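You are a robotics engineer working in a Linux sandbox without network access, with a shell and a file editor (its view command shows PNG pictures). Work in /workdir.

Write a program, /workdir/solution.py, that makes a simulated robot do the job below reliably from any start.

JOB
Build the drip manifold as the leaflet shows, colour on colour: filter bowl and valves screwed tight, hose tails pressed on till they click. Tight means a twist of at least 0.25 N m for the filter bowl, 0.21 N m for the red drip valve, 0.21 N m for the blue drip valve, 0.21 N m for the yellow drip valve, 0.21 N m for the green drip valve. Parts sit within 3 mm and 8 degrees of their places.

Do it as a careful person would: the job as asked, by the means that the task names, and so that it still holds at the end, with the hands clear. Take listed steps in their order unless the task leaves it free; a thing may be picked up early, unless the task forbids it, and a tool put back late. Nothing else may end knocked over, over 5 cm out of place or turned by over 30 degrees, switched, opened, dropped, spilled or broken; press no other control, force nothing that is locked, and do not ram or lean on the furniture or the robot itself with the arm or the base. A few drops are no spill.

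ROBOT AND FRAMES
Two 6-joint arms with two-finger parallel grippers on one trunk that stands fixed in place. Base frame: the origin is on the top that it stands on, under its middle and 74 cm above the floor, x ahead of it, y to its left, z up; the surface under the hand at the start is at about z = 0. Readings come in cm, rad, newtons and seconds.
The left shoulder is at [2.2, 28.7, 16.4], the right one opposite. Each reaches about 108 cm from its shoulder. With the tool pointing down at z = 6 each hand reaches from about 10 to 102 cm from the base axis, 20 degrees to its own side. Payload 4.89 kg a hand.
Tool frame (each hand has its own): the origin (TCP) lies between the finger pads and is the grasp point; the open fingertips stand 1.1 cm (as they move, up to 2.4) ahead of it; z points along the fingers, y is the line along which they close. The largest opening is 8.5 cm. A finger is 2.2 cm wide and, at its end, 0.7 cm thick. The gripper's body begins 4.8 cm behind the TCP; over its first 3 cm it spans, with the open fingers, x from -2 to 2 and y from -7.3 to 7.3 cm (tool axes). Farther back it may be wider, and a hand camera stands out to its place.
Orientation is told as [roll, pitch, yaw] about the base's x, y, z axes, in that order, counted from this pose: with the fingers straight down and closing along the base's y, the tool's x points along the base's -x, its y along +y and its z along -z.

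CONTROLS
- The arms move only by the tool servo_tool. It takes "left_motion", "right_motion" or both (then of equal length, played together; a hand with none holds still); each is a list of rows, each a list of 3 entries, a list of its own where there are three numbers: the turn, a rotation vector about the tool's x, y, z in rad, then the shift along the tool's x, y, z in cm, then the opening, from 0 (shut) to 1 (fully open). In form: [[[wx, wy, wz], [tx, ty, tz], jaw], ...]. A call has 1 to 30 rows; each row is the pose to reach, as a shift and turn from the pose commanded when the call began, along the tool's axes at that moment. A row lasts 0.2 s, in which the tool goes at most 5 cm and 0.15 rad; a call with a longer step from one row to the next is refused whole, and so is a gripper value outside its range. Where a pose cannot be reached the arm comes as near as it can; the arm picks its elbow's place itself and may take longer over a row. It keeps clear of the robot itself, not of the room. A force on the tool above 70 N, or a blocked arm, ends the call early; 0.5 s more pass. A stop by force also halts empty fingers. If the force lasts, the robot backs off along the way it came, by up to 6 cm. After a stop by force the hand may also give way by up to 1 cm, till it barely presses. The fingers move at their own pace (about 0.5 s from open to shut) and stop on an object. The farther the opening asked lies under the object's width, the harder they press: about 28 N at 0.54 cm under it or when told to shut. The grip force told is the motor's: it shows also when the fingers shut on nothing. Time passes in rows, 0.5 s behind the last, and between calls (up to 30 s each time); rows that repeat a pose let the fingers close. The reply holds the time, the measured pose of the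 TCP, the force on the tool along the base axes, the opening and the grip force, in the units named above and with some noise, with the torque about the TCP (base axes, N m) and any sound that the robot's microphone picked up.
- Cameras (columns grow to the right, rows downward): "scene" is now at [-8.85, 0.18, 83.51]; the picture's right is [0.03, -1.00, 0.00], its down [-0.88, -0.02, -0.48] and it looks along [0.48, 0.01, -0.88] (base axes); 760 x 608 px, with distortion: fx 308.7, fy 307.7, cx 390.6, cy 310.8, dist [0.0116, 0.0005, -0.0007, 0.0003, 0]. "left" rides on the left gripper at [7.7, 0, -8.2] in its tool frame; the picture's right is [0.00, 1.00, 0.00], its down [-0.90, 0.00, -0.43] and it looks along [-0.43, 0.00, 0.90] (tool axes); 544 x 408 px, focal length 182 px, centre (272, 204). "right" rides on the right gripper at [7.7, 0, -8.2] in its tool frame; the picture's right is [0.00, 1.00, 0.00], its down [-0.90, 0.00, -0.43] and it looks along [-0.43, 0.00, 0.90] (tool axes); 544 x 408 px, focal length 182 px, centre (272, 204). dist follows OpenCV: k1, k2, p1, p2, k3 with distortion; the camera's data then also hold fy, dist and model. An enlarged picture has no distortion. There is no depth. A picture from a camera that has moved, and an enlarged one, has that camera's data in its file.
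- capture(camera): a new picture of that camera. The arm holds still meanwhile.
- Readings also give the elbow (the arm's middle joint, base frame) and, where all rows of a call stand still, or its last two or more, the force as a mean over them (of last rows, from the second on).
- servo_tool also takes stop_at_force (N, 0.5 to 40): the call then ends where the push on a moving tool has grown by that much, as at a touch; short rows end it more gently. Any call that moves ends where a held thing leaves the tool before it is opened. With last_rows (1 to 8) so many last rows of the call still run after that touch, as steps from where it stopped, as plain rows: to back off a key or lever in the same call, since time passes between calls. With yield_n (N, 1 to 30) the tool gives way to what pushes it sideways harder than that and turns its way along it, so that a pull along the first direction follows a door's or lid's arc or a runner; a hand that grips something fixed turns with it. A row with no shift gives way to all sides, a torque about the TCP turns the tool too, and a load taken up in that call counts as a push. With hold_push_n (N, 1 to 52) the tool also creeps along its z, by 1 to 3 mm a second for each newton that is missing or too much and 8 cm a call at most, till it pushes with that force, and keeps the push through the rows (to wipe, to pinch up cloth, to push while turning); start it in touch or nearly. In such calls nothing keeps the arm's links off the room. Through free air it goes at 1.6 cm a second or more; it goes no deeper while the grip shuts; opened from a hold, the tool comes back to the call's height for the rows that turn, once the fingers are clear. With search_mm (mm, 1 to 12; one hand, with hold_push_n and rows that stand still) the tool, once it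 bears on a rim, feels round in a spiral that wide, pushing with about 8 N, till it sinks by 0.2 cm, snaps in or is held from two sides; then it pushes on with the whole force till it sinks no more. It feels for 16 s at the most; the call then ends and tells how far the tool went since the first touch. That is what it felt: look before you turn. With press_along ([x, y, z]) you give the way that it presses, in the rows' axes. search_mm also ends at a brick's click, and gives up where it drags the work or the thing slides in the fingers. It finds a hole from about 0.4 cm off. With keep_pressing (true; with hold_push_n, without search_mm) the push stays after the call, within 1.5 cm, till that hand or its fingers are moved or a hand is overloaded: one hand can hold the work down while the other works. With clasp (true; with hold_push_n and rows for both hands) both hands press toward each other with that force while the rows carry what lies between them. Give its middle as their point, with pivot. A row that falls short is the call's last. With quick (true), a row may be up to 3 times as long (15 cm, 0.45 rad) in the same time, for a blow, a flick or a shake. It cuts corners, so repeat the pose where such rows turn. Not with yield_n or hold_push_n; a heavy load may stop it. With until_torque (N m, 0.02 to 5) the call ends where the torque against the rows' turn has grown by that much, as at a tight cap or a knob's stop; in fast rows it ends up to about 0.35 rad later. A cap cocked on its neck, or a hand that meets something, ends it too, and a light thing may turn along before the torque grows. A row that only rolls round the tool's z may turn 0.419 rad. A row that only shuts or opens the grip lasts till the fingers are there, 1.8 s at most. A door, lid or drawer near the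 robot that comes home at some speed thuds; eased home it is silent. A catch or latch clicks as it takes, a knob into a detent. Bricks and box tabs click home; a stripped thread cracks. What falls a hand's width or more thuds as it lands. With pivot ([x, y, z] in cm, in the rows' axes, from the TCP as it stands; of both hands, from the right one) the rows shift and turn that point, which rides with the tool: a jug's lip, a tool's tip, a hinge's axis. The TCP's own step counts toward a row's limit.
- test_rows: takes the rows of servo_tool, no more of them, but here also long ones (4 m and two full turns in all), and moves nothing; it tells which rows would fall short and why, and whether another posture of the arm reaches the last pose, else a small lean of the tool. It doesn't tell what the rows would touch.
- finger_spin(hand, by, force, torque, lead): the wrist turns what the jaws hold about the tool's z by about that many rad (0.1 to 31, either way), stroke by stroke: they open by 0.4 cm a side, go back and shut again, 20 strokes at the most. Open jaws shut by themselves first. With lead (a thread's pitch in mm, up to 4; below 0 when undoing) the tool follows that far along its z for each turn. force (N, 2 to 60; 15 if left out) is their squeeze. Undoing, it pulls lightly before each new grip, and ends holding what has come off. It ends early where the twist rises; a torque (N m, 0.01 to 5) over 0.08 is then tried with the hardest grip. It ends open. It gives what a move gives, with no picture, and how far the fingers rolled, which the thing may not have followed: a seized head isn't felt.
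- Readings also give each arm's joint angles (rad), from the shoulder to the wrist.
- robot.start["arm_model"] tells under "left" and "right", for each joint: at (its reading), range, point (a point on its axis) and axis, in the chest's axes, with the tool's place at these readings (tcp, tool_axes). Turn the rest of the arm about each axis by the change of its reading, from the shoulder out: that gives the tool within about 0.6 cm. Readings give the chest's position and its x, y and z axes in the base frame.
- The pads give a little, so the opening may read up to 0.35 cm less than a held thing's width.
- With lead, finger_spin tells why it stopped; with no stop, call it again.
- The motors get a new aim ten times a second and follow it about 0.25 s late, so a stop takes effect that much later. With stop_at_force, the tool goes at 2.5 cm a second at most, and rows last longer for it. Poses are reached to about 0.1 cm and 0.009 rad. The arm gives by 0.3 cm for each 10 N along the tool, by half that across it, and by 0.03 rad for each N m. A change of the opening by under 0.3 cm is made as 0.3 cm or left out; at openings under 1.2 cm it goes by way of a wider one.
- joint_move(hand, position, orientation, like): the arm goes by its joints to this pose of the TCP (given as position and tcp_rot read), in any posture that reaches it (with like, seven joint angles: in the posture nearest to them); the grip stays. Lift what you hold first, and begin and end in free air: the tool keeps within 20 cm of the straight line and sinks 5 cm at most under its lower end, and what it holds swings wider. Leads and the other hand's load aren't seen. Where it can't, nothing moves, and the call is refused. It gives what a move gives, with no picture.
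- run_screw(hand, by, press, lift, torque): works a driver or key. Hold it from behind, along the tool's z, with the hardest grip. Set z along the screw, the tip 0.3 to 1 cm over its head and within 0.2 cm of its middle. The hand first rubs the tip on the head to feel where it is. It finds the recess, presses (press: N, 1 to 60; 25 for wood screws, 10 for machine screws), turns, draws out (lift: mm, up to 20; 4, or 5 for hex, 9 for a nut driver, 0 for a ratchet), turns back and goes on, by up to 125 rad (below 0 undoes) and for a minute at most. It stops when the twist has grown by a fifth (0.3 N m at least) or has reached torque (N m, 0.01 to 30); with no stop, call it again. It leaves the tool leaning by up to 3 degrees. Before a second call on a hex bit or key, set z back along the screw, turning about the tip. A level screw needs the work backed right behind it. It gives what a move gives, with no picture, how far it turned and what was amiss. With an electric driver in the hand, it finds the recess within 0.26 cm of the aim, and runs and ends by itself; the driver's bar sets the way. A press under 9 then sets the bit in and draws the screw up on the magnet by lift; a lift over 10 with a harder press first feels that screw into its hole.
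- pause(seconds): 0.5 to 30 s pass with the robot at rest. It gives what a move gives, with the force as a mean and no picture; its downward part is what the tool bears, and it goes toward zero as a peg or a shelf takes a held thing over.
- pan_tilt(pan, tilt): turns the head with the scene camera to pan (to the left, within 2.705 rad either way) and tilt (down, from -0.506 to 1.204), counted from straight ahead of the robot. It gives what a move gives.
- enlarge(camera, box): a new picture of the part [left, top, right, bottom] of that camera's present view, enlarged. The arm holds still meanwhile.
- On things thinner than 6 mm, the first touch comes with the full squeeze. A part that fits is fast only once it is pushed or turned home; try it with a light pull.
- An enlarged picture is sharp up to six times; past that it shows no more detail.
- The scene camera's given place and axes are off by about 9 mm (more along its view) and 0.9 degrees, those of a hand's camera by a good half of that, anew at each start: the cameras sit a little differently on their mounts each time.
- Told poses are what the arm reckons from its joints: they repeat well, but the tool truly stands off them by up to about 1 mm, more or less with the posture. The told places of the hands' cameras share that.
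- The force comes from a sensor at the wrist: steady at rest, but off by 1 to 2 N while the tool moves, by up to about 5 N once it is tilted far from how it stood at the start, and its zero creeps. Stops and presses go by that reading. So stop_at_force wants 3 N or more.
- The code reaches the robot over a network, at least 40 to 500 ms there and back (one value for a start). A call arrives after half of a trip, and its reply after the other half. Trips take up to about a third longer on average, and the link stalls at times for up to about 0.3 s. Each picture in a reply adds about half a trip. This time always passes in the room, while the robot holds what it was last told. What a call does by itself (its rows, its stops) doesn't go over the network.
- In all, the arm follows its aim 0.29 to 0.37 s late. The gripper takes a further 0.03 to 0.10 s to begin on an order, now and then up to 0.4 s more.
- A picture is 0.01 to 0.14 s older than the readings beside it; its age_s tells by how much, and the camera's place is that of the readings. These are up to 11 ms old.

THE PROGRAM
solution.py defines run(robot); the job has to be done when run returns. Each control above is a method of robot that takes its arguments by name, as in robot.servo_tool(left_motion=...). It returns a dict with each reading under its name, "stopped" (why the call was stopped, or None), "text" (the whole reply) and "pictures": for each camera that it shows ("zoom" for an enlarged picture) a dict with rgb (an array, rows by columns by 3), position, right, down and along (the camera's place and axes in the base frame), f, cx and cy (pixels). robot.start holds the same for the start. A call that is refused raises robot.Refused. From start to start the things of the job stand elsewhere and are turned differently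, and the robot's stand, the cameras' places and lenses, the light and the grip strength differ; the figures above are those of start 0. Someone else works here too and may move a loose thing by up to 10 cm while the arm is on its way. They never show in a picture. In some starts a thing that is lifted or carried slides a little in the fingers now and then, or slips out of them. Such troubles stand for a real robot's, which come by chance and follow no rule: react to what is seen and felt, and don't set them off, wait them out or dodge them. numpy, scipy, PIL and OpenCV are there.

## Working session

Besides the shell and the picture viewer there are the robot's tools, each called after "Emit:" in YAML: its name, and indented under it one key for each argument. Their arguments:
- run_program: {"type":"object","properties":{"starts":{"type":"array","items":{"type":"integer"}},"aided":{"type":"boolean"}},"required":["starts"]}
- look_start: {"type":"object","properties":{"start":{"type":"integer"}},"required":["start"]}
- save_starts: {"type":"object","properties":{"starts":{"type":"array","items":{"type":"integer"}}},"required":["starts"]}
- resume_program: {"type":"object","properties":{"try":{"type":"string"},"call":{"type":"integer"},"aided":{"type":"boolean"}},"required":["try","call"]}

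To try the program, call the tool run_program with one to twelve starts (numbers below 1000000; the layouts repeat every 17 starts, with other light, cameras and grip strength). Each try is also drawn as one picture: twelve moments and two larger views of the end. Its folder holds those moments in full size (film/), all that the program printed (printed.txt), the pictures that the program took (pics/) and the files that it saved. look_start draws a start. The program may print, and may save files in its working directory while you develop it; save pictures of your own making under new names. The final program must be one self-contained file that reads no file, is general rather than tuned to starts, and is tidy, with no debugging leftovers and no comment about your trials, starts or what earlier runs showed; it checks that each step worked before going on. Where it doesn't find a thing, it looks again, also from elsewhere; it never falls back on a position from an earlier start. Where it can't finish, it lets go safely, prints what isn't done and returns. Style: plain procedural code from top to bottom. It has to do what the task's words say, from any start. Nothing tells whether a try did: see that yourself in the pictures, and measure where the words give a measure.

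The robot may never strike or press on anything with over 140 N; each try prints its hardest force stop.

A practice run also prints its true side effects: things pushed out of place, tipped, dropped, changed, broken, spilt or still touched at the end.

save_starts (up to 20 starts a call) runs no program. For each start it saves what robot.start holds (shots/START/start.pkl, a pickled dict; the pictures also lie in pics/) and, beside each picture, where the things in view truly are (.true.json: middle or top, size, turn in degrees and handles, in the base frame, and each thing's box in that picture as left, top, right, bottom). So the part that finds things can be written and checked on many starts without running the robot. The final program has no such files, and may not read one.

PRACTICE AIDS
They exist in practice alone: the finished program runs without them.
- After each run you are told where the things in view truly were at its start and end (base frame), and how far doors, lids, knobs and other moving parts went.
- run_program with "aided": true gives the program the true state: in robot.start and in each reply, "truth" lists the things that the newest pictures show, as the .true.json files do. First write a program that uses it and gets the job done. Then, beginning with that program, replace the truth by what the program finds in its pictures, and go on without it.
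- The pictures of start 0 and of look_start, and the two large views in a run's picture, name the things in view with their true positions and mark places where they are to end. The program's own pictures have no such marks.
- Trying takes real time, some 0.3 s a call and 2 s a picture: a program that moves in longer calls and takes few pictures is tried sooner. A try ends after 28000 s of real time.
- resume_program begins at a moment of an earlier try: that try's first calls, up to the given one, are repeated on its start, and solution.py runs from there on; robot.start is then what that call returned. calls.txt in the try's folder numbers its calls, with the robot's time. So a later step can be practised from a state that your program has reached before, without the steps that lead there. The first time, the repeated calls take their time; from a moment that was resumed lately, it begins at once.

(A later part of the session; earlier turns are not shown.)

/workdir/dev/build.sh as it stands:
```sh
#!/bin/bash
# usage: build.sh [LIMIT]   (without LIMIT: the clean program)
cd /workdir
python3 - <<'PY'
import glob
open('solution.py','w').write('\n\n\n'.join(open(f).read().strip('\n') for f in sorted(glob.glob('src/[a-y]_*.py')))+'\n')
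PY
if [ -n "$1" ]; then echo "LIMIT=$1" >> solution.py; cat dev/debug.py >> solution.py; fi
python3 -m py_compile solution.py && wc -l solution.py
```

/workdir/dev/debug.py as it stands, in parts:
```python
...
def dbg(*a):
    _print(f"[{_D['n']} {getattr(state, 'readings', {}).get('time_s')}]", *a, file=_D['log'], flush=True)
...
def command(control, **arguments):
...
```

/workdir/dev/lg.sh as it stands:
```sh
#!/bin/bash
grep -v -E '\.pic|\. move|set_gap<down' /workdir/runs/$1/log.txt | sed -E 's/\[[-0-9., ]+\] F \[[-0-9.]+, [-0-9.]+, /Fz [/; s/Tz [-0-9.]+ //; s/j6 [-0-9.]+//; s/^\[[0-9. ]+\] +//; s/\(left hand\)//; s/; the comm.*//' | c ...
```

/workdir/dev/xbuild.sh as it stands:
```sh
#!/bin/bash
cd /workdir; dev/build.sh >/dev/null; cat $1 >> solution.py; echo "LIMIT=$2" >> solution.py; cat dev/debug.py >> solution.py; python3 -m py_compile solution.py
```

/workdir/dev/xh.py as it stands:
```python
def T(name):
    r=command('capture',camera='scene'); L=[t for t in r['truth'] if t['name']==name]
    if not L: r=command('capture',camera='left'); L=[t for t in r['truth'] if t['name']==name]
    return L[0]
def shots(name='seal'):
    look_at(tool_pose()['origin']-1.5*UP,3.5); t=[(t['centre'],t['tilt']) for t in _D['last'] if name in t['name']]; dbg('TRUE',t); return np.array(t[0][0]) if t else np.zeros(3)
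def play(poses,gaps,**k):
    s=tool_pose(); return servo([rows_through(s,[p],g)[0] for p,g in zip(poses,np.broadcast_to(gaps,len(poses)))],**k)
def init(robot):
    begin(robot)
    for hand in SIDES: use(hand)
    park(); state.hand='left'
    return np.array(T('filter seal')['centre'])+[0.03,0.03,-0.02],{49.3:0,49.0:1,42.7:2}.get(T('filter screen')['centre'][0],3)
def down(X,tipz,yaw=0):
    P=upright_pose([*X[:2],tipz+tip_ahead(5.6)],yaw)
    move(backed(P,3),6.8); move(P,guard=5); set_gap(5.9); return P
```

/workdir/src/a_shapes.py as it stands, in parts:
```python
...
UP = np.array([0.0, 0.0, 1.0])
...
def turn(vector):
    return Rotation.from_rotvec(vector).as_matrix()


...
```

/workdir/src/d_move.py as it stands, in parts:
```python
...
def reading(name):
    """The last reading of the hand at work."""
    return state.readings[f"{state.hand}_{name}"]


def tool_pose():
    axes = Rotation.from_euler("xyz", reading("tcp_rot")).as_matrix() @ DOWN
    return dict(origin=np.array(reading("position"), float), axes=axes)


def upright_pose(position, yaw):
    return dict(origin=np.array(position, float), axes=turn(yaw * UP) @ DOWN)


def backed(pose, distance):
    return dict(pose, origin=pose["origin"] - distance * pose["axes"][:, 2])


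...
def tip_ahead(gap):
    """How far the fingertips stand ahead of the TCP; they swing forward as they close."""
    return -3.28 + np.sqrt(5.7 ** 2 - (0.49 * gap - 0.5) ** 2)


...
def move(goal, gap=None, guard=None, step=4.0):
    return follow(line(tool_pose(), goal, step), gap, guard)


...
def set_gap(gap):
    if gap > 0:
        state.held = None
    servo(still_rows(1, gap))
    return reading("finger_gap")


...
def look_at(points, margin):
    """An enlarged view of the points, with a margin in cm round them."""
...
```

Emit:
run_program:
  starts: [14,2,0]
  aided: true

```text
start 14: the program ran to its end; ended at 113 s after 84 calls; force stops 0; side effects: none; picture: runs/014_start14/film.png
truly, at the start (base frame, cm): manifold board middle [32.3, 12.0, 4.0], turned -90.0 degrees; filter seal middle [44.8, 33.5, 1.9], turned -90.0 degrees; filter screen middle [49.3, 39.7, 3.7], turned 15.0 degrees; valve washer middle [36.8, 41.0, 1.9], turned -90.0 degrees; valve washer middle [36.8, 33.5, 1.9], turned -90.0 degrees; valve washer middle [29.8, 41.0, 1.9], turned -90.0 degrees; valve washer middle [29.8, 33.5, 1.9], turned -90.0 degrees; red drip valve middle [45.6, -17.8, 3.8], turned -153.0 degrees; red hose tail middle [31.7, -15.5, 3.4], turned 44.0 degrees; blue drip valve middle [48.4, -8.9, 3.8], turned -176.0 degrees; blue hose tail middle [38.4, -20.8, 3.4], turned -14.0 degrees; yellow drip valve middle [41.7, -30.6, 3.8], turned -35.0 degrees; yellow hose tail middle [39.4, -8.2, 3.4], turned -26.0 degrees; green drip valve middle [30.6, -26.9, 3.8], turned -52.0 degrees; green hose tail middle [48.5, -28.1, 3.4], turned 49.0 degrees; jar sealer switch middle [89.5, 26.0, 15.8], turned to -0.0 degrees (shut 0.0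, open 50.0)
truly, at the end (base frame, cm): manifold board middle [32.3, 12.0, 4.0], turned -90.0 degrees; filter seal middle [40.2, 47.1, 1.1], turned -91.0 degrees; filter screen middle [49.3, 39.5, 3.7], turned 14.0 degrees; valve washer middle [36.8, 40.9, 1.9], turned -90.0 degrees; valve washer middle [36.8, 33.4, 1.9], turned -90.0 degrees; valve washer middle [29.8, 40.9, 1.9], turned -90.0 degrees; valve washer middle [29.8, 33.4, 1.9], turned -90.0 degrees; filter bowl middle [33.3, 51.4, 4.3], turned -5.0 degrees; red drip valve middle [45.6, -17.8, 3.8], turned -153.0 degrees; red hose tail middle [31.7, -15.5, 3.4], turned 44.0 degrees; blue drip valve middle [48.4, -8.9, 3.8], turned -176.0 degrees; blue hose tail middle [38.4, -20.8, 3.4], turned -14.0 degrees; yellow drip valve middle [41.7, -30.6, 3.8], turned -35.0 degrees; yellow hose tail middle [39.4, -8.2, 3.4], turned -26.0 degrees; green drip valve middle [30.6, -26.9, 3.8], turned -52.0 degrees; green hose tail middle [48.5, -28.1, 3.4], turned 49.0 degrees
truly, parts that move: jar sealer switch turns from 0 (shut) to 50 (open) degrees: -0 at the start, -0 to -0 on the way, -0 at the end
real 114 cpu 1 pics 19 setbacks 0 mounted 0

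start 2: the program ran to its end; ended at 99 s after 131 calls; force stops 0; side effects: drip bowl on the floor; picture: runs/014_start2/film.png
truly, at the start (base frame, cm): manifold board middle [32.3, 2.0, 4.0], turned -90.0 degrees; filter seal middle [44.8, 23.5, 1.9], turned -90.0 degrees; filter screen middle [49.0, 34.0, 3.7], turned 70.0 degrees; valve washer middle [36.8, 31.0, 1.9], turned -90.0 degrees; valve washer middle [36.8, 23.5, 1.9], turned -90.0 degrees; valve washer middle [29.8, 31.0, 1.9], turned -90.0 degrees; valve washer middle [29.8, 23.5, 1.9], turned -90.0 degrees; filter bowl middle [40.6, 47.1, 4.0], turned 179.0 degrees; red drip valve middle [44.2, -29.9, 3.8], turned 12.0 degrees; red hose tail middle [27.9, -24.9, 3.4], turned 21.0 degrees; blue drip valve middle [47.6, 3.2, 2.9], turned -104.0 degrees; blue hose tail middle [30.5, -40.2, 3.4], turned -62.0 degrees; yellow drip valve middle [48.1, -37.4, 3.8], turned 40.0 degrees; yellow hose tail middle [42.9, -24.5, 3.4], turned 151.0 degrees; green drip valve middle [39.4, -41.3, 3.8], turned -30.0 degrees; green hose tail middle [41.8, -34.9, 3.4], turned -87.0 degrees
truly, at the end (base frame, cm): manifold board middle [32.3, 2.0, 4.0], turned -90.0 degrees; filter seal middle [45.0, 22.1, 1.9], turned -97.0 degrees; filter screen middle [53.3, 34.2, 1.4], turned 90.0 degrees; valve washer middle [36.8, 31.1, 1.9], turned -90.0 degrees; valve washer middle [36.8, 23.6, 1.9], turned -90.0 degrees; valve washer middle [29.9, 31.1, 1.9], turned -90.0 degrees; valve washer middle [29.9, 23.6, 1.9], turned -90.0 degrees; filter bowl middle [25.1, 117.3, -71.3], turned -169.0 degrees; red drip valve middle [44.2, -29.9, 3.8], turned 12.0 degrees; red hose tail middle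 [27.9, -24.9, 3.4], turned 21.0 degrees; blue drip valve middle [47.6, 3.2, 2.9], turned -104.0 degrees; blue hose tail middle [30.5, -40.2, 3.4], turned -62.0 degrees; yellow drip valve middle [48.1, -37.4, 3.8], turned 40.0 degrees; yellow hose tail middle [42.9, -24.5, 3.4], turned 151.0 degrees; green drip valve middle [39.4, -41.3, 3.8], turned -30.0 degrees; green hose tail middle [41.8, -34.9, 3.4], turned -87.0 degrees
real 140 cpu 2 pics 49 setbacks 0 mounted 0

start 0: the program ran to its end; ended at 114 s after 83 calls; force stops 0; side effects: none; picture: runs/014_start0/film.png
truly, at the start (base frame, cm): manifold board middle [32.3, 2.0, 4.0], turned -90.0 degrees; filter seal middle [44.8, 23.5, 1.9], turned -90.0 degrees; filter screen middle [42.7, 37.3, 3.7], turned 103.0 degrees; valve washer middle [36.8, 31.0, 1.9], turned -90.0 degrees; valve washer middle [36.8, 23.5, 1.9], turned -90.0 degrees; valve washer middle [29.8, 31.0, 1.9], turned -90.0 degrees; valve washer middle [29.8, 23.5, 1.9], turned -90.0 degrees; filter bowl middle [33.6, 38.4, 4.3], turned -16.0 degrees; red drip valve middle [52.6, -47.5, 1.4], turned 114.0 degrees; red hose tail middle [40.7, -20.1, 3.4], turned 106.0 degrees; blue drip valve middle [45.6, 14.1, 2.9], turned 167.0 degrees; blue hose tail middle [38.8, -46.7, 1.5], turned -9.0 degrees; yellow drip valve middle [35.7, -33.9, 3.8], turned -76.0 degrees; yellow hose tail middle [35.1, -25.7, 3.4], turned 65.0 degrees; green drip valve middle [46.0, -24.0, 3.8], turned 160.0 degrees; green hose tail middle [52.8, -31.7, 1.4], turned -99.0 degrees
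truly, at the end (base frame, cm): manifold board middle [32.3, 2.0, 4.0], turned -90.0 degrees; filter seal middle [45.2, 23.3, 2.0], turned -89.0 degrees; filter screen middle [42.9, 37.4, 3.7], turned 103.0 degrees; valve washer middle [37.0, 31.2, 1.9], turned -87.0 degrees; valve washer middle [37.1, 23.7, 1.9], turned -88.0 degrees; valve washer middle [30.3, 31.0, 1.9], turned -89.0 degrees; valve washer middle [30.4, 23.6, 1.9], turned -89.0 degrees; filter bowl middle [33.5, 38.4, 4.3], turned -14.0 degrees; red drip valve middle [52.6, -47.5, 1.4], turned 114.0 degrees; red hose tail middle [40.7, -20.1, 3.4], turned 106.0 degrees; blue drip valve middle [45.6, 14.1, 2.9], turned 167.0 degrees; blue hose tail middle [38.8, -46.7, 1.5], turned -9.0 degrees; yellow drip valve middle [35.7, -33.9, 3.8], turned -76.0 degrees; yellow hose tail middle [35.1, -25.7, 3.4], turned 65.0 degrees; green drip valve middle [46.0, -24.0, 3.8], turned 160.0 degrees; green hose tail middle [52.8, -31.7, 1.4], turned -99.0 degrees
real 87 cpu 1 pics 16 setbacks 0 mounted 0
```

```bash
cd /workdir && for s in 14 2 0; do dev/lg.sh 014_start$s | sed -E 's/ l \[[-0-9.]+, [-0-9.]+, / z[/'; echo; done
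```

```text
. set_gap z[3.34] Fz [0.8] g 5.6 38.4 
. play z[3.44] Fz [-0.1] g 5.6 38.5 
. play z[3.67] Fz [-0.4] g 5.57 38.8 
. play z[3.98] Fz [-2.3] g 3.8 38.6 
. play z[4.07] Fz [-3.6] g 3.8 38.4 
. play z[4.77] Fz [-4.2] g 3.8 37.8 
. play z[6.54] Fz [-0.5] g 2.6 38.1   TRUE [([41.0, 46.9, 2.4], 5)]
. set_gap z[4.52] Fz [0.1] g 2.6 25.1   TRUE [([41.0, 46.9, 2.4], 5)]
. set_gap z[4.52] Fz [-0.1] g 2.72 13.6   TRUE [([41.0, 46.9, 2.4], 5)]
. set_gap z[4.51] Fz [0.2] g 2.75 0.1   TRUE [([41.0, 46.8, 1.1], 0)]
. set_gap z[4.51] Fz [0.3] g 6.76 0.0 
VARIANT flat 5.2  TRUE [([41.0, 46.8, 1.1], 0)]
. set_gap z[3.02] Fz [0.2] g 5.32 1.0   TRUE [([41.0, 46.8, 1.1], 0)]
. play z[3.51] Fz [-0.4] g 5.28 0.0 
.  z[3.52] Fz [-0.2] g 5.28 0.1   TRUE [([41.0, 46.9, 1.1], 0)]
. set_gap z[3.3] Fz [-0.3] g 6.76 0.0 
VARIANT flat 4.8  TRUE [([41.0, 46.9, 1.1], 0)]
. set_gap z[3.02] Fz [0.9] g 4.85 1.0   TRUE [([41.0, 46.9, 1.1], 0)]
. play z[3.62] Fz [-0.5] g 4.77 0.2 
.  z[3.62] Fz [-0.4] g 4.77 0.0   TRUE [([41.0, 47.0, 1.1], 0)]
. set_gap z[3.41] Fz [-0.2] g 6.76 0.1 
VARIANT flat 4.0  TRUE [([41.0, 47.0, 1.1], 0)]
. set_gap z[3.54] Fz [10.2] g 4.01 1.1   TRUE [([40.9, 47.0, 1.1], 0)]
. play z[3.54] Fz [5.1] g 4.01 1.0 
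.  z[3.54] Fz [5.2] g 4.01 0.7   TRUE [([40.9, 47.0, 1.1], 0)]
. set_gap z[3.55] Fz [-0.2] g 6.88 0.1 
VARIANT flat 5.4  TRUE [([40.8, 47.0, 1.1], 0)]
. set_gap z[2.92] Fz [0.3] g 5.43 0.5   TRUE [([40.8, 47.0, 1.1], 0)]
. play z[3.51] Fz [-0.2] g 5.36 0.1 
.  z[3.52] Fz [-0.2] g 5.36 0.0   TRUE [([40.8, 47.0, 1.1], 0)]
. set_gap z[3.26] Fz [-0.1] g 6.88 0.0 
VARIANT flat 0  TRUE [([40.8, 47.0, 1.1], 0)]
. set_gap z[3.28] Fz [2.0] g 0.0 28.4   TRUE [([40.4, 47.0, 1.1], 0)]
. play z[3.71] Fz [0.1] g 0.0 22.8  stopped in row 3 : the held thing left the tool
.  z[3.71] Fz [-0.4] g 0.0 22.7   TRUE [([40.4, 47.0, 1.1], 0)]
. set_gap z[3.33] Fz [-0.2] g 6.84 0.1 

VARIANT 1.3 4.0
. set_gap z[3.28] Fz [0.0] g 5.62 35.8 
. play z[3.39] Fz [-0.5] g 5.62 35.7   TRUE [([44.9, 23.6, 2.1], 1)]
. play z[3.58] Fz [-0.3] g 5.36 36.8   TRUE [([44.8, 23.5, 2.0], 2)]
. play z[3.66] Fz [-0.1] g 5.4 36.3   TRUE [([44.8, 23.5, 2.1], 2)]
. play z[3.95] Fz [0.6] g 4.1 1.3  stopped in row 1 : the held thing left the tool  TRUE [([44.8, 23.6, 2.3], 0)]
. play z[3.93] Fz [2.2] g 4.03 0.8   TRUE [([44.8, 23.5, 2.3], 0)]
. play z[3.96] Fz [1.5] g 4.07 0.6   TRUE [([44.8, 23.6, 2.3], 0)]
. play z[4.16] Fz [-0.5] g 4.07 1.0   TRUE [([44.7, 23.6, 2.5], 1)]
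. play z[4.24] Fz [0.2] g 4.07 1.1   TRUE [([44.9, 23.5, 2.6], 1)]
. play z[4.74] Fz [0.2] g 4.07 0.8   TRUE [([44.8, 23.6, 3.1], 0)]
. play z[4.23] Fz [0.2] g 4.07 1.0 
. set_gap z[4.23] Fz [0.3] g 6.84 0.1   TRUE [([44.8, 23.5, 1.9], 0)]
VARIANT 1.5 4.0
. set_gap z[3.42] Fz [0.4] g 5.62 35.4 
. play z[3.63] Fz [0.0] g 5.33 36.3   TRUE [([44.8, 23.4, 2.2], 4)]
. play z[3.72] Fz [0.0] g 5.54 35.7   TRUE [([44.7, 23.6, 2.2], 3)]
. play z[3.82] Fz [-0.1] g 5.33 37.2   TRUE [([44.7, 23.6, 2.2], 3)]
. play z[4.01] Fz [-0.1] g 4.43 15.1   TRUE [([44.8, 23.5, 2.2], 3)]
. play z[4.19] Fz [0.1] g 4.21 2.1  stopped in row 1 : the held thing left the tool  TRUE [([44.9, 23.6, 2.3], 0)]
. play z[4.24] Fz [0.4] g 3.96 1.7  stopped in row 1 : the held thing left the tool  TRUE [([44.9, 23.6, 2.3], 0)]
. play z[4.33] Fz [0.0] g 3.92 1.4   TRUE [([44.8, 23.5, 2.3], 1)]
. play z[4.45] Fz [0.4] g 3.96 0.6   TRUE [([44.8, 23.6, 2.3], 0)]
. play z[4.99] Fz [0.8] g 3.89 0.2   TRUE [([44.8, 23.7, 1.9], 0)]
. play z[4.42] Fz [0.3] g 3.89 0.0 
. set_gap z[4.42] Fz [0.6] g 6.88 0.1   TRUE [([44.8, 23.7, 1.9], 0)]
VARIANT 1.7 4.0
. set_gap z[3.62] Fz [0.2] g 5.54 36.2 
. play z[3.83] Fz [-0.4] g 5.15 34.7   TRUE [([44.8, 23.6, 2.1], 1)]
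. play z[3.94] Fz [0.3] g 4.07 0.6  stopped in row 1 : the held thing left the tool  TRUE [([44.8, 23.5, 2.3], 1)]
. play z[4.06] Fz [0.5] g 4.07 1.4   TRUE [([44.8, 23.5, 2.3], 0)]
. play z[4.14] Fz [-0.5] g 4.07 1.5   TRUE [([44.8, 23.6, 2.4], 0)]
. play z[4.37] Fz [-0.1] g 4.07 0.9   TRUE [([44.8, 23.5, 2.6], 0)]
. play z[4.38] Fz [-0.1] g 4.07 0.3   TRUE [([44.8, 23.5, 2.6], 0)]
. play z[4.53] Fz [-0.1] g 4.07 1.1   TRUE [([44.7, 23.4, 2.8], 1)]
. play z[4.63] Fz [-0.3] g 4.07 0.7   TRUE [([44.8, 23.6, 2.9], 0)]
. play z[5.16] Fz [0.6] g 4.07 1.0   TRUE [([44.8, 23.5, 3.4], 1)]
. play z[4.61] Fz [0.5] g 4.07 0.8 
. set_gap z[4.62] Fz [0.7] g 6.8 0.0   TRUE [([44.8, 23.4, 1.9], 0)]
VARIANT 1.5 4.5
. set_gap z[3.44] Fz [1.7] g 5.51 33.5 
. play z[3.6] Fz [-0.4] g 5.51 33.3   TRUE [([45.0, 23.6, 2.1], 0)]
. play z[3.76] Fz [10.4] g 5.11 15.7   TRUE [([44.8, 23.5, 2.1], 2)]
. play z[3.76] Fz [-0.1] g 5.33 35.9   TRUE [([44.9, 23.6, 2.1], 2)]
. play z[4.0] Fz [0.1] g 4.25 2.4   TRUE [([44.9, 23.5, 2.3], 2)]
. play z[4.19] Fz [-0.4] g 4.36 0.2  stopped in row 1 : the held thing left the tool  TRUE [([45.0, 23.0, 2.0], 11)]
. play z[4.21] Fz [0.0] g 4.36 0.1   TRUE [([45.0, 23.0, 2.0], 11)]
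. play z[4.31] Fz [0.0] g 4.36 0.1   TRUE [([45.1, 22.9, 2.0], 12)]
. play z[4.52] Fz [-0.3] g 4.36 0.0   TRUE [([45.1, 22.9, 2.0], 12)]
. set_gap z[4.51] Fz [0.2] g 6.84 0.0   TRUE [([45.1, 22.9, 2.0], 12)]
VARIANT 1.6 3.0
. set_gap z[3.96] Fz [11.8] g 3.82 35.0 
. play z[3.96] Fz [19.6] g 3.82 35.4   TRUE [([44.9, 22.7, 2.2], 23)]
. play z[3.96] Fz [21.9] g 3.82 35.2   TRUE [([44.9, 22.7, 2.1], 23)]
. play z[3.96] Fz [19.9] g 3.82 34.8   TRUE [([44.9, 22.7, 2.1], 23)]
. play z[3.96] Fz [17.3] g 3.82 35.7   TRUE [([44.9, 22.7, 2.1], 22)]
. play z[3.97] Fz [11.2] g 3.82 35.7   TRUE [([44.9, 22.7, 2.1], 22)]
. play z[3.99] Fz [2.6] g 3.82 35.3   TRUE [([44.6, 22.8, 2.1], 22)]
. play z[4.16] Fz [-4.4] g 3.82 35.3   TRUE [([44.7, 22.8, 2.3], 22)]
. play z[4.57] Fz [-4.0] g 3.82 35.2   TRUE [([44.8, 22.7, 2.7], 22)]
. play z[5.38] Fz [0.8] g 2.99 0.1  stopped in row 4 : the held thing left the tool  TRUE [([45.0, 22.1, 1.9], 16)]
. play z[4.56] Fz [0.7] g 2.99 0.1  heard: thud
. set_gap z[4.57] Fz [0.4] g 6.8 0.1   TRUE [([45.0, 22.1, 1.9], 16)]

VARIANT 1.0 5.5 [0.1 0.2 0.3 0.4 0.5 0.6 0.7 0.8 0.9 1.  1.1 1.2 1.3 1.4 1.5 1.6] 5.5
. set_gap z[3.04] Fz [0.4] g 5.6 1.0 
. play z[4.52] Fz [-0.4] g 5.56 0.4 
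.  z[4.52] Fz [-0.1] g 5.56 1.0   TRUE [([44.8, 23.5, 3.1], 1)]
. set_gap z[4.59] Fz [0.1] g 6.84 0.1   TRUE [([44.8, 23.5, 1.9], 0)]
VARIANT 1.0 5.5 [1.6] 5.5
. set_gap z[3.03] Fz [0.1] g 5.6 0.1 
. play z[4.53] Fz [0.1] g 5.56 0.3 
.  z[4.51] Fz [0.2] g 5.56 0.3   TRUE [([44.7, 23.5, 3.3], 1)]
. set_gap z[4.57] Fz [0.3] g 6.88 0.1   TRUE [([44.8, 23.6, 1.9], 0)]
VARIANT 1.0 5.5 [4] 5.0
. set_gap z[2.98] Fz [0.4] g 5.6 2.1 
. play z[7.01] Fz [-0.1] g 5.04 0.0  stopped in row 1 : the held thing left the tool
.  z[7.0] Fz [0.0] g 5.04 0.1   TRUE [([44.9, 23.5, 1.9], 0)]
. set_gap z[7.0] Fz [0.1] g 6.84 0.1   TRUE [([44.9, 23.5, 1.9], 0)]
VARIANT 1.0 5.5 [4, 8] [5.5, 5.0]
. set_gap z[3.0] Fz [0.3] g 5.6 0.6 
. play z[10.98] Fz [0.2] g 4.97 0.0 
.  z[10.92] Fz [0.0] g 5.08 0.1   TRUE [([45.0, 23.5, 1.9], 0)]
. set_gap z[11.01] Fz [-0.3] g 6.8 0.0   TRUE [([45.0, 23.5, 1.9], 0)]
VARIANT 1.0 5.5 [4, 8] 0
. set_gap z[2.96] Fz [0.1] g 5.56 2.0 
. play z[10.96] Fz [0.2] g 0.0 22.1  stopped in row 2 : the held thing left the tool
.  z[10.94] Fz [0.4] g 0.0 22.4   TRUE [([44.9, 23.6, 1.9], 0)]
. set_gap z[10.95] Fz [0.4] g 6.88 0.1   TRUE [([44.9, 23.6, 1.9], 0)]
VARIANT 1.0 0 [4.9, 9.8] 0
. set_gap z[2.99] Fz [0.7] g 5.56 28.2 
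. play z[12.78] Fz [0.1] g 0.0 21.3  stopped in row 2 : the held thing left the tool
.  z[12.77] Fz [-0.1] g 0.0 21.6   TRUE [([44.9, 23.3, 2.0], 8)]
. set_gap z[12.76] Fz [-0.1] g 6.8 0.1   TRUE [([44.9, 23.3, 2.0], 8)]
VARIANT 1.6 0 [4.9, 9.8] 0
. set_gap z[3.66] Fz [2.8] g 5.6 27.8 
. play z[12.99] Fz [-0.4] g 0.0 22.4  stopped in row 2 : the held thing left the tool
.  z[12.99] Fz [-0.5] g 0.0 22.5   TRUE [([45.1, 23.5, 2.0], 5)]
. set_gap z[12.99] Fz [-0.5] g 6.8 0.1   TRUE [([45.1, 23.5, 2.0], 5)]
VARIANT 1.0 5.5 [0.2, 0.4, 0.6, 0.8, 1, 1.2, 1.4] [5.5, 5.5, 5.5, 5.15, 5.15, 5.15, 5.15]
. set_gap z[2.94] Fz [0.4] g 5.6 2.2 
. play z[4.07] Fz [-0.4] g 5.11 4.2  stopped in row 6 : the held thing left the tool
.  z[4.07] Fz [0.1] g 5.24 0.4   TRUE [([45.2, 23.3, 2.0], 5)]
. set_gap z[4.06] Fz [-0.1] g 6.84 0.0   TRUE [([45.2, 23.3, 2.0], 5)]
```

```bash
cd /workdir
cat dev/xh.py > dev/x4.py; cat >> dev/x4.py <<'EOF'
def unpeg(X,tipz,g,yaw):
    dbg('VARIANT',tipz,g); P=down(X,tipz,yaw); set_gap(g)
    for dz in np.arange(0.2,1.0,0.1):
        play([backed(P,dz)],g)
        if reading('finger_gap')<g+0.3: break
    play([upright_pose([*X[:2],1.78+tip_ahead(g)],yaw)],g)
    play([upright_pose([*X[:2],z+tip_ahead(2.6)],yaw) for z in (2,2.3)],g); set_gap(0)
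    if reading('finger_gap')>3.3: set_gap(6.8); return False
    play([backed(P,3)],0); return shots()[2]>3
def run(robot):
    X,mode=init(robot); move(upright_pose(X+15*UP,0)); g=(4.0,4.1,4.2)[mode]
    for k,tipz in enumerate((1.7,1.55,1.85,1.62,1.78,1.7,1.7,1.7)):
        ok=unpeg(X,tipz,g,0.1*k)
        if ok and k>=4: break
        move(upright_pose([*X[:2],2.3+tip_ahead(2.6)],0.1*k)); set_gap(6.8); shots()
    F=np.array([[41,47,0.88],[38,38,0.88],[46,55,0]][mode]); move(upright_pose(X+12*UP,0)); move(upright_pose(F+12*UP,0)); move(upright_pose(F+2.7*UP,0)); set_gap(6.8)
    for tipz,gp,yaw in ((0.05,2.2,0),(0.15,2.2,0.7)):
        dbg('VARIANT wall'); C=shots(); P=upright_pose(np.r_[C[:2],F[2]+tipz+tip_ahead(0.7)]+turn(yaw*UP)@[0,2.4,0],yaw)
        move(backed(P,3),gp); move(P,guard=4); set_gap(0); shots(); move(backed(P,1.5)); shots(); move(backed(P,15)); move(backed(P,1.5)); command('pause',seconds=20); look_at(tool_pose()['origin']-1.5*UP,5.5); shots(); set_gap(2.2); shots()
EOF
dev/xbuild.sh dev/x4.py 500; sed -i 's/| cut -c1-130/| sed -E "s, l \\\\[[-0-9.]+. [-0-9.]+. , z[," | cut -c1-110/' dev/lg.sh
```

```text
(no output)
```

Emit:
run_program:
  starts: [14,2,0]
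  aided: true

```text
start 14: the program ran to its end; ended at 154 s after 111 calls; force stops 1, the hardest at 70 N; side effects: none; picture: runs/015_start14/film.png
truly, at the start (base frame, cm): manifold board middle [32.3, 12.0, 4.0], turned -90.0 degrees; filter seal middle [44.8, 33.5, 1.9], turned -90.0 degrees; filter screen middle [49.3, 39.7, 3.7], turned 15.0 degrees; valve washer middle [36.8, 41.0, 1.9], turned -90.0 degrees; valve washer middle [36.8, 33.5, 1.9], turned -90.0 degrees; valve washer middle [29.8, 41.0, 1.9], turned -90.0 degrees; valve washer middle [29.8, 33.5, 1.9], turned -90.0 degrees; red drip valve middle [45.6, -17.8, 3.8], turned -153.0 degrees; red hose tail middle [31.7, -15.5, 3.4], turned 44.0 degrees; blue drip valve middle [48.4, -8.9, 3.8], turned -176.0 degrees; blue hose tail middle [38.4, -20.8, 3.4], turned -14.0 degrees; yellow drip valve middle [41.7, -30.6, 3.8], turned -35.0 degrees; yellow hose tail middle [39.4, -8.2, 3.4], turned -26.0 degrees; green drip valve middle [30.6, -26.9, 3.8], turned -52.0 degrees; green hose tail middle [48.5, -28.1, 3.4], turned 49.0 degrees; jar sealer switch middle [89.5, 26.0, 15.8], turned to -0.0 degrees (shut 0.0, open 50.0)
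truly, at the end (base frame, cm): manifold board middle [32.3, 12.0, 4.0], turned -90.0 degrees; filter seal middle [40.9, 45.0, 1.1], turned -107.0 degrees; filter screen middle [52.9, 39.8, 1.4], turned 90.0 degrees; valve washer middle [36.8, 41.2, 1.9], turned -90.0 degrees; valve washer middle [36.9, 33.7, 1.9], turned -90.0 degrees; valve washer middle [29.9, 41.2, 1.9], turned -90.0 degrees; valve washer middle [29.9, 33.7, 1.9], turned -90.0 degrees; filter bowl middle [33.3, 51.7, 4.3], turned -4.0 degrees; red drip valve middle [45.6, -17.8, 3.8], turned -153.0 degrees; red hose tail middle [31.7, -15.5, 3.4], turned 44.0 degrees; blue drip valve middle [48.4, -8.9, 3.8], turned -176.0 degrees; blue hose tail middle [38.4, -20.8, 3.4], turned -14.0 degrees; yellow drip valve middle [41.7, -30.6, 3.8], turned -35.0 degrees; yellow hose tail middle [39.4, -8.2, 3.4], turned -26.0 degrees; green drip valve middle [30.6, -26.9, 3.8], turned -52.0 degrees; green hose tail middle [48.5, -28.1, 3.4], turned 49.0 degrees
truly, parts that move: jar sealer switch turns from 0 (shut) to 50 (open) degrees: -0 at the start, -0 to -0 on the way, -0 at the end
real 173 cpu 1 pics 20 setbacks 0 mounted 0

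start 2: the program ran to its end; ended at 150 s after 111 calls; force stops 1, the hardest at 70 N; side effects: none; picture: runs/015_start2/film.png
truly, at the start (base frame, cm): manifold board middle [32.3, 2.0, 4.0], turned -90.0 degrees; filter seal middle [44.8, 23.5, 1.9], turned -90.0 degrees; filter screen middle [49.0, 34.0, 3.7], turned 70.0 degrees; valve washer middle [36.8, 31.0, 1.9], turned -90.0 degrees; valve washer middle [36.8, 23.5, 1.9], turned -90.0 degrees; valve washer middle [29.8, 31.0, 1.9], turned -90.0 degrees; valve washer middle [29.8, 23.5, 1.9], turned -90.0 degrees; filter bowl middle [40.6, 47.1, 4.0], turned 179.0 degrees; red drip valve middle [44.2, -29.9, 3.8], turned 12.0 degrees; red hose tail middle [27.9, -24.9, 3.4], turned 21.0 degrees; blue drip valve middle [47.6, 3.2, 2.9], turned -104.0 degrees; blue hose tail middle [30.5, -40.2, 3.4], turned -62.0 degrees; yellow drip valve middle [48.1, -37.4, 3.8], turned 40.0 degrees; yellow hose tail middle [42.9, -24.5, 3.4], turned 151.0 degrees; green drip valve middle [39.4, -41.3, 3.8], turned -30.0 degrees; green hose tail middle [41.8, -34.9, 3.4], turned -87.0 degrees
truly, at the end (base frame, cm): manifold board middle [32.3, 2.0, 4.0], turned -90.0 degrees; filter seal middle [38.1, 36.0, 1.1], turned -64.0 degrees; filter screen middle [52.9, 33.9, 1.4], turned 89.0 degrees; valve washer middle [36.9, 31.2, 1.9], turned -91.0 degrees; valve washer middle [36.8, 23.7, 1.9], turned -91.0 degrees; valve washer middle [30.0, 31.3, 1.9], turned -91.0 degrees; valve washer middle [29.9, 23.8, 1.9], turned -91.0 degrees; filter bowl middle [40.7, 47.3, 4.0], turned 179.0 degrees; red drip valve middle [44.2, -29.9, 3.8], turned 12.0 degrees; red hose tail middle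 [27.9, -24.9, 3.4], turned 21.0 degrees; blue drip valve middle [47.6, 3.2, 2.9], turned -104.0 degrees; blue hose tail middle [30.5, -40.2, 3.4], turned -62.0 degrees; yellow drip valve middle [48.1, -37.4, 3.8], turned 40.0 degrees; yellow hose tail middle [42.9, -24.5, 3.4], turned 151.0 degrees; green drip valve middle [39.4, -41.3, 3.8], turned -30.0 degrees; green hose tail middle [41.8, -34.9, 3.4], turned -87.0 degrees
real 164 cpu 1 pics 20 setbacks 0 mounted 0

start 0: the program ran to its end; ended at 161 s after 106 calls; force stops 0; side effects: drip seal on the floor; picture: runs/015_start0/film.png
truly, at the start (base frame, cm): manifold board middle [32.3, 2.0, 4.0], turned -90.0 degrees; filter seal middle [44.8, 23.5, 1.9], turned -90.0 degrees; filter screen middle [42.7, 37.3, 3.7], turned 103.0 degrees; valve washer middle [36.8, 31.0, 1.9], turned -90.0 degrees; valve washer middle [36.8, 23.5, 1.9], turned -90.0 degrees; valve washer middle [29.8, 31.0, 1.9], turned -90.0 degrees; valve washer middle [29.8, 23.5, 1.9], turned -90.0 degrees; filter bowl middle [33.6, 38.4, 4.3], turned -16.0 degrees; red drip valve middle [52.6, -47.5, 1.4], turned 114.0 degrees; red hose tail middle [40.7, -20.1, 3.4], turned 106.0 degrees; blue drip valve middle [45.6, 14.1, 2.9], turned 167.0 degrees; blue hose tail middle [38.8, -46.7, 1.5], turned -9.0 degrees; yellow drip valve middle [35.7, -33.9, 3.8], turned -76.0 degrees; yellow hose tail middle [35.1, -25.7, 3.4], turned 65.0 degrees; green drip valve middle [46.0, -24.0, 3.8], turned 160.0 degrees; green hose tail middle [52.8, -31.7, 1.4], turned -99.0 degrees
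truly, at the end (base frame, cm): manifold board middle [32.3, 2.0, 4.0], turned -90.0 degrees; filter seal middle [40.5, 74.6, -73.8], turned 165.0 degrees; filter screen middle [42.7, 37.3, 3.7], turned 102.0 degrees; valve washer middle [36.8, 31.0, 1.9], turned -90.0 degrees; valve washer middle [36.8, 23.5, 1.9], turned -90.0 degrees; valve washer middle [29.8, 31.0, 1.9], turned -90.0 degrees; valve washer middle [29.8, 23.5, 1.9], turned -90.0 degrees; filter bowl middle [33.6, 38.4, 4.3], turned -16.0 degrees; red drip valve middle [52.6, -47.5, 1.4], turned 114.0 degrees; red hose tail middle [40.7, -20.1, 3.4], turned 106.0 degrees; blue drip valve middle [45.6, 14.1, 2.9], turned 167.0 degrees; blue hose tail middle [38.8, -46.7, 1.5], turned -9.0 degrees; yellow drip valve middle [35.7, -33.9, 3.8], turned -76.0 degrees; yellow hose tail middle [35.1, -25.7, 3.4], turned 65.0 degrees; green drip valve middle [46.0, -24.0, 3.8], turned 160.0 degrees; green hose tail middle [52.8, -31.7, 1.4], turned -99.0 degrees
real 150 cpu 1 pics 21 setbacks 0 mounted 0
```

```bash
cd /workdir && for s in 14 2 0; do dev/lg.sh 015_start$s | sed -E 's/stopped in row . : the held thing left the tool/LEFT/; s/^\. //; s/play z/z/; s/Fz \[[-]?0\..\] //' | awk '/^VARIANT/{printf "\n%s",$0;next}{printf " | %s",$0}'; echo; done
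```

```text
 | 
VARIANT 1.7 4.0 | set_gap<unpeg z[3.65] g 5.6 38.5  | play<unpeg z[3.85] g 5.47 39.2  | play<unpeg z[3.94] g 4.92 27.5  | play<unpeg z[4.17] Fz [2.8] g 4.08 4.5  LEFT | play<unpeg z[4.29] Fz [9.9] g 4.28 10.6  | play<unpeg z[4.07] g 3.95 1.4  LEFT | set_gap<unpeg z[4.49] Fz [12.0] g 0.87 38.7  | play<unpeg z[6.21] g 0.87 38.9   TRUE [([44.8, 31.3, 3.7], 13)] | set_gap z[4.71] g 6.88 0.0   TRUE [([44.8, 31.4, 1.9], 16)]
VARIANT 1.55 4.0 | set_gap<unpeg z[3.48] g 4.96 32.9  | play<unpeg z[3.55] Fz [-3.4] g 4.96 33.2  | play<unpeg z[3.89] Fz [-3.7] g 4.96 32.2  | play<unpeg z[3.88] Fz [-3.5] g 4.96 32.9  | play<unpeg z[4.03] Fz [-4.4] g 4.96 32.6  | play<unpeg z[4.11] Fz [-4.1] g 4.96 32.7  | play<unpeg z[4.19] Fz [-4.0] g 4.96 32.6  | play<unpeg z[4.28] Fz [-4.2] g 4.96 32.5  | play<unpeg z[4.48] Fz [-4.3] g 4.96 33.0  | play<unpeg z[3.97] Fz [-3.1] g 4.96 33.4  | play<unpeg z[4.83] Fz [-4.0] g 4.96 32.2  | set_gap<unpeg z[4.83] Fz [-4.2] g 4.96 32.3  | set_gap<unpeg z[4.83] g 6.8 0.2  | set_gap z[4.62] g 6.8 0.0   TRUE [([44.8, 31.3, 1.9], 16)]
VARIANT 1.85 4.0 | set_gap<unpeg z[3.92] Fz [4.8] g 4.01 0.1  | play<unpeg z[3.92] Fz [3.0] g 4.01 0.3  | play<unpeg z[3.94] g 4.01 0.1  | play<unpeg z[4.67] g 4.01 0.0  | set_gap<unpeg z[4.86] g 0.0 30.4  stops so far: 1, the hardest at 70 N stopped in row 1 : the force | play<unpeg z[6.84] g 0.0 30.5  stops so far: 1, the hardest at 70 N  TRUE [([45.4, 31.3, 1.9], 16)] | set_gap z[4.86] g 6.8 0.1  stops so far: 1, the hardest at 70 N  TRUE [([45.4, 31.2, 1.8], 16)]
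VARIANT 1.62 4.0 | set_gap<unpeg z[3.91] Fz [10.7] g 4.01 1.4  stops so far: 1, the hardest at 70 N | play<unpeg z[3.9] Fz [14.0] g 4.08 3.0  stops so far: 1, the hardest at 70 N | play<unpeg z[3.92] Fz [10.6] g 4.05 1.4  stops so far: 1, the hardest at 70 N | play<unpeg z[4.27] g 4.01 0.2  stops so far: 1, the hardest at 70 N | set_gap<unpeg z[4.51] Fz [5.3] g 0.8 39.0  stops so far: 1, the hardest at 70 N | play<unpeg z[6.39] g 0.8 38.9  stops so far: 1, the hardest at 70 N  TRUE [([45.4, 31.4, 4.1], 3)] | set_gap z[4.65] g 6.84 0.1  stops so far: 1, the hardest at 70 N  TRUE [([45.4, 31.3, 1.8], 16)]
VARIANT 1.78 4.0 | set_gap<unpeg z[3.91] Fz [5.5] g 4.05 0.0  stops so far: 1, the hardest at 70 N | play<unpeg z[3.91] Fz [5.5] g 4.05 0.0  stops so far: 1, the hardest at 70 N | play<unpeg z[3.92] Fz [7.7] g 4.05 0.5  stops so far: 1, the hardest at 70 N | play<unpeg z[4.6] g 4.05 0.1  stops so far: 1, the hardest at 70 N | set_gap<unpeg z[4.59] g 0.8 39.2  stops so far: 1, the hardest at 70 N | play<unpeg z[6.76] g 0.8 38.5  stops so far: 1, the hardest at 70 N  TRUE [([45.7, 31.4, 4.5], 4)] | set_gap z[3.63] g 6.8 0.0  stops so far: 1, the hardest at 70 N
VARIANT wall  TRUE [([41.0, 44.7, 1.1], 0)] | set_gap z[3.38] g 0.8 39.1  stops so far: 1, the hardest at 70 N  TRUE [([41.0, 44.8, 1.2], 1)]  TRUE [([41.0, 44.9, 2.7], 1)] |  z[4.82] g 0.8 38.6  stops so far: 1, the hardest at 70 N  TRUE [([41.0, 44.8, 2.7], 1)] | set_gap z[4.82] g 2.2 0.0  stops so far: 1, the hardest at 70 N  TRUE [([41.0, 44.9, 1.1], 0)]
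VARIANT wall  TRUE [([41.0, 44.9, 1.1], 0)] | set_gap z[3.47] g 0.8 38.8  stops so far: 1, the hardest at 70 N  TRUE [([41.0, 44.9, 1.1], 0)]  TRUE [([40.9, 44.9, 2.6], 0)] |  z[4.91] g 0.8 38.4  stops so far: 1, the hardest at 70 N  TRUE [([40.9, 44.9, 2.5], 1)] | set_gap z[4.9] g 2.17 0.1  stops so far: 1, the hardest at 70 N  TRUE [([40.9, 45.0, 1.1], 0)]
 | 
VARIANT 1.7 4.1 | set_gap<unpeg z[3.66] g 5.62 35.8  | play<unpeg z[3.86] g 5.26 32.3  | play<unpeg z[3.96] g 5.15 29.1  | play<unpeg z[3.99] g 3.89 0.3  stops so far: 1, the hardest at 70 N stopped in row 1 : the force on | play<unpeg z[4.12] g 4.18 0.0  stops so far: 1, the hardest at 70 N | play<unpeg z[4.58] g 4.18 0.1  stops so far: 1, the hardest at 70 N | set_gap<unpeg z[4.58] g 0.79 35.9  stops so far: 1, the hardest at 70 N | play<unpeg z[6.7] g 0.79 35.3  stops so far: 1, the hardest at 70 N  TRUE [([44.8, 21.2, 4.8], 8)] | set_gap z[4.64] g 6.77 0.0  stops so far: 1, the hardest at 70 N  TRUE [([44.8, 21.2, 1.9], 16)]
VARIANT 1.55 4.1 | set_gap<unpeg z[3.51] g 4.97 30.0  stops so far: 1, the hardest at 70 N | play<unpeg z[3.58] Fz [-3.3] g 4.97 31.1  stops so far: 1, the hardest at 70 N | play<unpeg z[3.79] Fz [-3.3] g 4.97 30.7  stops so far: 1, the hardest at 70 N | play<unpeg z[3.9] Fz [-2.9] g 4.97 30.4  stops so far: 1, the hardest at 70 N | play<unpeg z[4.02] Fz [-3.7] g 4.97 30.2  stops so far: 1, the hardest at 70 N | play<unpeg z[4.1] Fz [-3.5] g 4.97 30.7  stops so far: 1, the hardest at 70 N | play<unpeg z[4.24] Fz [-3.0] g 4.97 30.7  stops so far: 1, the hardest at 70 N | play<unpeg z[4.35] Fz [-3.0] g 4.97 30.5  stops so far: 1, the hardest at 70 N | play<unpeg z[4.39] Fz [-3.3] g 4.97 30.3  stops so far: 1, the hardest at 70 N | play<unpeg z[4.01] Fz [-2.7] g 4.97 30.5  stops so far: 1, the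 hardest at 70 N | play<unpeg z[4.66] Fz [-3.6] g 4.97 29.8  stops so far: 1, the hardest at 70 N | set_gap<unpeg z[4.66] Fz [-3.9] g 4.97 30.3  stops so far: 1, the hardest at 70 N | set_gap<unpeg z[4.78] g 6.84 0.1  stops so far: 1, the hardest at 70 N | set_gap z[4.65] g 6.84 0.0  stops so far: 1, the hardest at 70 N  TRUE [([44.7, 21.2, 1.9], 16)]
VARIANT 1.85 4.1 | set_gap<unpeg z[3.92] Fz [2.8] g 4.1 0.1  stops so far: 1, the hardest at 70 N | play<unpeg z[3.95] g 4.1 0.0  stops so far: 1, the hardest at 70 N | play<unpeg z[3.94] g 4.1 0.2  stops so far: 1, the hardest at 70 N | play<unpeg z[4.74] g 4.1 0.1  stops so far: 1, the hardest at 70 N | set_gap<unpeg z[4.89] Fz [5.6] g 0.0 25.6  stops so far: 1, the hardest at 70 N | play<unpeg z[6.58] g 0.0 19.8  stops so far: 1, the hardest at 70 N stopped in row 1 : the held thi  TRUE [([45.2, 21.3, 1.9], 16)] | set_gap z[4.87] g 6.84 0.0  stops so far: 1, the hardest at 70 N  TRUE [([45.3, 21.1, 1.8], 16)]
VARIANT 1.62 4.1 | set_gap<unpeg z[3.92] Fz [11.3] g 4.0 4.0  stops so far: 1, the hardest at 70 N | play<unpeg z[3.92] Fz [13.9] g 3.96 3.6  stops so far: 1, the hardest at 70 N | play<unpeg z[3.92] Fz [10.5] g 3.96 3.3  stops so far: 1, the hardest at 70 N | play<unpeg z[4.27] g 4.21 0.0  stops so far: 1, the hardest at 70 N | set_gap<unpeg z[4.53] Fz [7.5] g 0.79 35.8  stops so far: 1, the hardest at 70 N | play<unpeg z[6.28] g 0.79 35.6  stops so far: 1, the hardest at 70 N  TRUE [([45.5, 21.3, 4.2], 4)] | set_gap z[4.69] g 6.88 0.0  stops so far: 1, the hardest at 70 N  TRUE [([45.5, 21.3, 1.9], 16)]
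VARIANT 1.78 4.1 | set_gap<unpeg z[3.93] Fz [4.8] g 4.07 1.1  stops so far: 1, the hardest at 70 N | play<unpeg z[3.94] Fz [6.5] g 4.07 0.9  stops so far: 1, the hardest at 70 N | play<unpeg z[3.94] Fz [3.6] g 4.07 0.7  stops so far: 1, the hardest at 70 N | play<unpeg z[4.54] g 4.07 0.0  stops so far: 1, the hardest at 70 N | set_gap<unpeg z[4.54] g 0.79 36.0  stops so far: 1, the hardest at 70 N | play<unpeg z[6.74] g 0.79 35.9  stops so far: 1, the hardest at 70 N  TRUE [([45.7, 21.4, 4.6], 2)] | set_gap z[3.55] g 6.84 0.0  stops so far: 1, the hardest at 70 N
VARIANT wall  TRUE [([38.1, 35.7, 1.1], 0)] | set_gap z[3.32] g 0.79 35.5  stops so far: 1, the hardest at 70 N  TRUE [([38.1, 35.7, 1.2], 1)]  TRUE [([38.1, 35.7, 2.7], 0)] |  z[4.9] g 0.79 35.7  stops so far: 1, the hardest at 70 N  TRUE [([38.1, 35.8, 2.8], 1)] | set_gap z[4.9] g 2.2 0.0  stops so far: 1, the hardest at 70 N  TRUE [([38.1, 35.9, 1.1], 0)]
VARIANT wall  TRUE [([38.1, 35.9, 1.1], 0)] | set_gap z[3.42] g 0.79 36.0  stops so far: 1, the hardest at 70 N  TRUE [([38.0, 35.9, 1.2], 1)]  TRUE [([38.1, 35.9, 2.7], 1)] |  z[4.94] g 0.79 35.8  stops so far: 1, the hardest at 70 N  TRUE [([38.1, 35.9, 2.7], 1)] | set_gap z[4.94] g 2.2 0.0  stops so far: 1, the hardest at 70 N  TRUE [([38.1, 36.0, 1.1], 0)]
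 | 
VARIANT 1.7 4.2 | set_gap<unpeg z[3.69] g 5.6 27.7  | play<unpeg z[3.86] g 5.33 26.2  | play<unpeg z[3.97] g 5.11 22.2  | play<unpeg z[4.05] g 5.24 22.1  | play<unpeg z[4.02] g 4.25 0.0  LEFT | play<unpeg z[4.03] g 4.25 0.0  | play<unpeg z[4.65] g 4.25 0.2  | set_gap<unpeg z[4.69] Fz [1.6] g 0.79 28.2  | play<unpeg z[6.6] g 0.79 27.4   TRUE [([44.9, 21.1, 4.1], 5)] | set_gap z[4.69] g 6.84 0.0   TRUE [([44.7, 19.2, 1.6], 20)]
VARIANT 1.55 4.2 | set_gap<unpeg z[3.86] Fz [9.2] g 4.19 1.0  | play<unpeg z[3.85] Fz [13.0] g 4.25 1.7  | play<unpeg z[3.86] Fz [9.9] g 4.19 1.1  | play<unpeg z[4.27] g 4.16 0.0  | set_gap<unpeg z[4.46] Fz [4.8] g 0.85 27.6  | play<unpeg z[6.31] g 0.85 27.2   TRUE [([45.0, 21.3, 3.9], 9)] | set_gap z[4.67] g 6.8 0.1   TRUE [([45.1, 21.3, 1.9], 16)]
VARIANT 1.85 4.2 | set_gap<unpeg z[3.87] Fz [2.5] g 4.19 0.2  | play<unpeg z[3.88] g 4.19 0.3  | play<unpeg z[3.98] g 4.19 0.0  | play<unpeg z[4.72] g 4.19 0.0  | set_gap<unpeg z[4.71] g 0.85 27.9  | play<unpeg z[6.84] g 0.85 27.7   TRUE [([45.3, 21.3, 4.1], 14)] | set_gap z[4.59] g 6.8 0.0   TRUE [([45.4, 21.2, 1.9], 16)]
VARIANT 1.62 4.2 | set_gap<unpeg z[3.88] Fz [8.1] g 4.19 0.2  | play<unpeg z[3.87] Fz [10.4] g 4.28 1.3  | play<unpeg z[3.88] Fz [8.3] g 4.19 0.7  | play<unpeg z[4.38] g 4.19 0.2  | set_gap<unpeg z[4.48] Fz [3.1] g 0.79 27.6  | play<unpeg z[6.49] g 0.79 28.3   TRUE [([45.5, 21.2, 4.3], 1)] | set_gap z[4.69] g 6.84 0.1   TRUE [([45.6, 21.4, 1.9], 16)]
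VARIANT 1.78 4.2 | set_gap<unpeg z[3.87] Fz [5.3] g 4.28 0.3  | play<unpeg z[3.89] Fz [4.0] g 4.28 0.5  | play<unpeg z[3.87] g 4.25 0.1  | play<unpeg z[4.67] g 4.25 0.0  | set_gap<unpeg z[4.68] g 0.85 27.7  | play<unpeg z[6.76] g 0.85 27.8   TRUE [([45.8, 21.4, 4.1], 10)] | set_gap z[2.73] g 6.8 0.0  heard: thud, thud
VARIANT wall  TRUE [([40.5, 74.6, -73.8], 180)] | set_gap z[2.45] g 0.0 22.3   TRUE [([40.5, 74.6, -73.8], 180)]  TRUE [([40.5, 74.6, -73.8], 180)] |  z[3.97] g 0.0 22.5   TRUE [([40.5, 74.6, -73.8], 180)] | set_gap z[3.97] g 2.2 0.1   TRUE [([40.5, 74.6, -73.8], 180)]
VARIANT wall  TRUE [([40.5, 74.6, -73.8], 180)] | set_gap z[2.58] g 0.0 23.1   TRUE [([40.5, 74.6, -73.8], 180)]  TRUE [([40.5, 74.6, -73.8], 180)] |  z[4.1] g 0.0 22.3   TRUE [([40.5, 74.6, -73.8], 180)] | set_gap z[4.09] g 2.2 0.0   TRUE [([40.5, 74.6, -73.8], 180)]
```

```bash
cd /workdir
cat dev/xh.py > dev/x5.py; cat >> dev/x5.py <<'EOF'
def run(robot):
    X,mode=init(robot); move(upright_pose(X+15*UP,0)); out=[]
    P=down(X,1.05)
    for k,g in enumerate([5.5,5.47,5.53,5.44,5.56,5.41]*4):
        n=(1,4,2,10)[k//6]
        set_gap(g); command('pause',seconds=0.5); f,w=reading('finger_force'),reading('finger_gap')
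        play([backed(P,d) for d in np.linspace(0,1.1,n+1)[1:]],g); command('pause',seconds=2); C=shots()
        out.append(f"n{n} c{g} w{w} f{f} > w{reading('finger_gap')} f{reading('finger_force')} z{C[2]}")
        if C[2]<2.3: set_gap(6.8)
        move(P,guard=4,step=0.4); set_gap(6.4); set_gap(5.9)
    dbg('RESULT','\n'+'\n'.join(' | '.join(out[i:i+3]) for i in range(0,24,3)))
EOF
dev/xbuild.sh dev/x5.py 600
```

```text
(no output)
```

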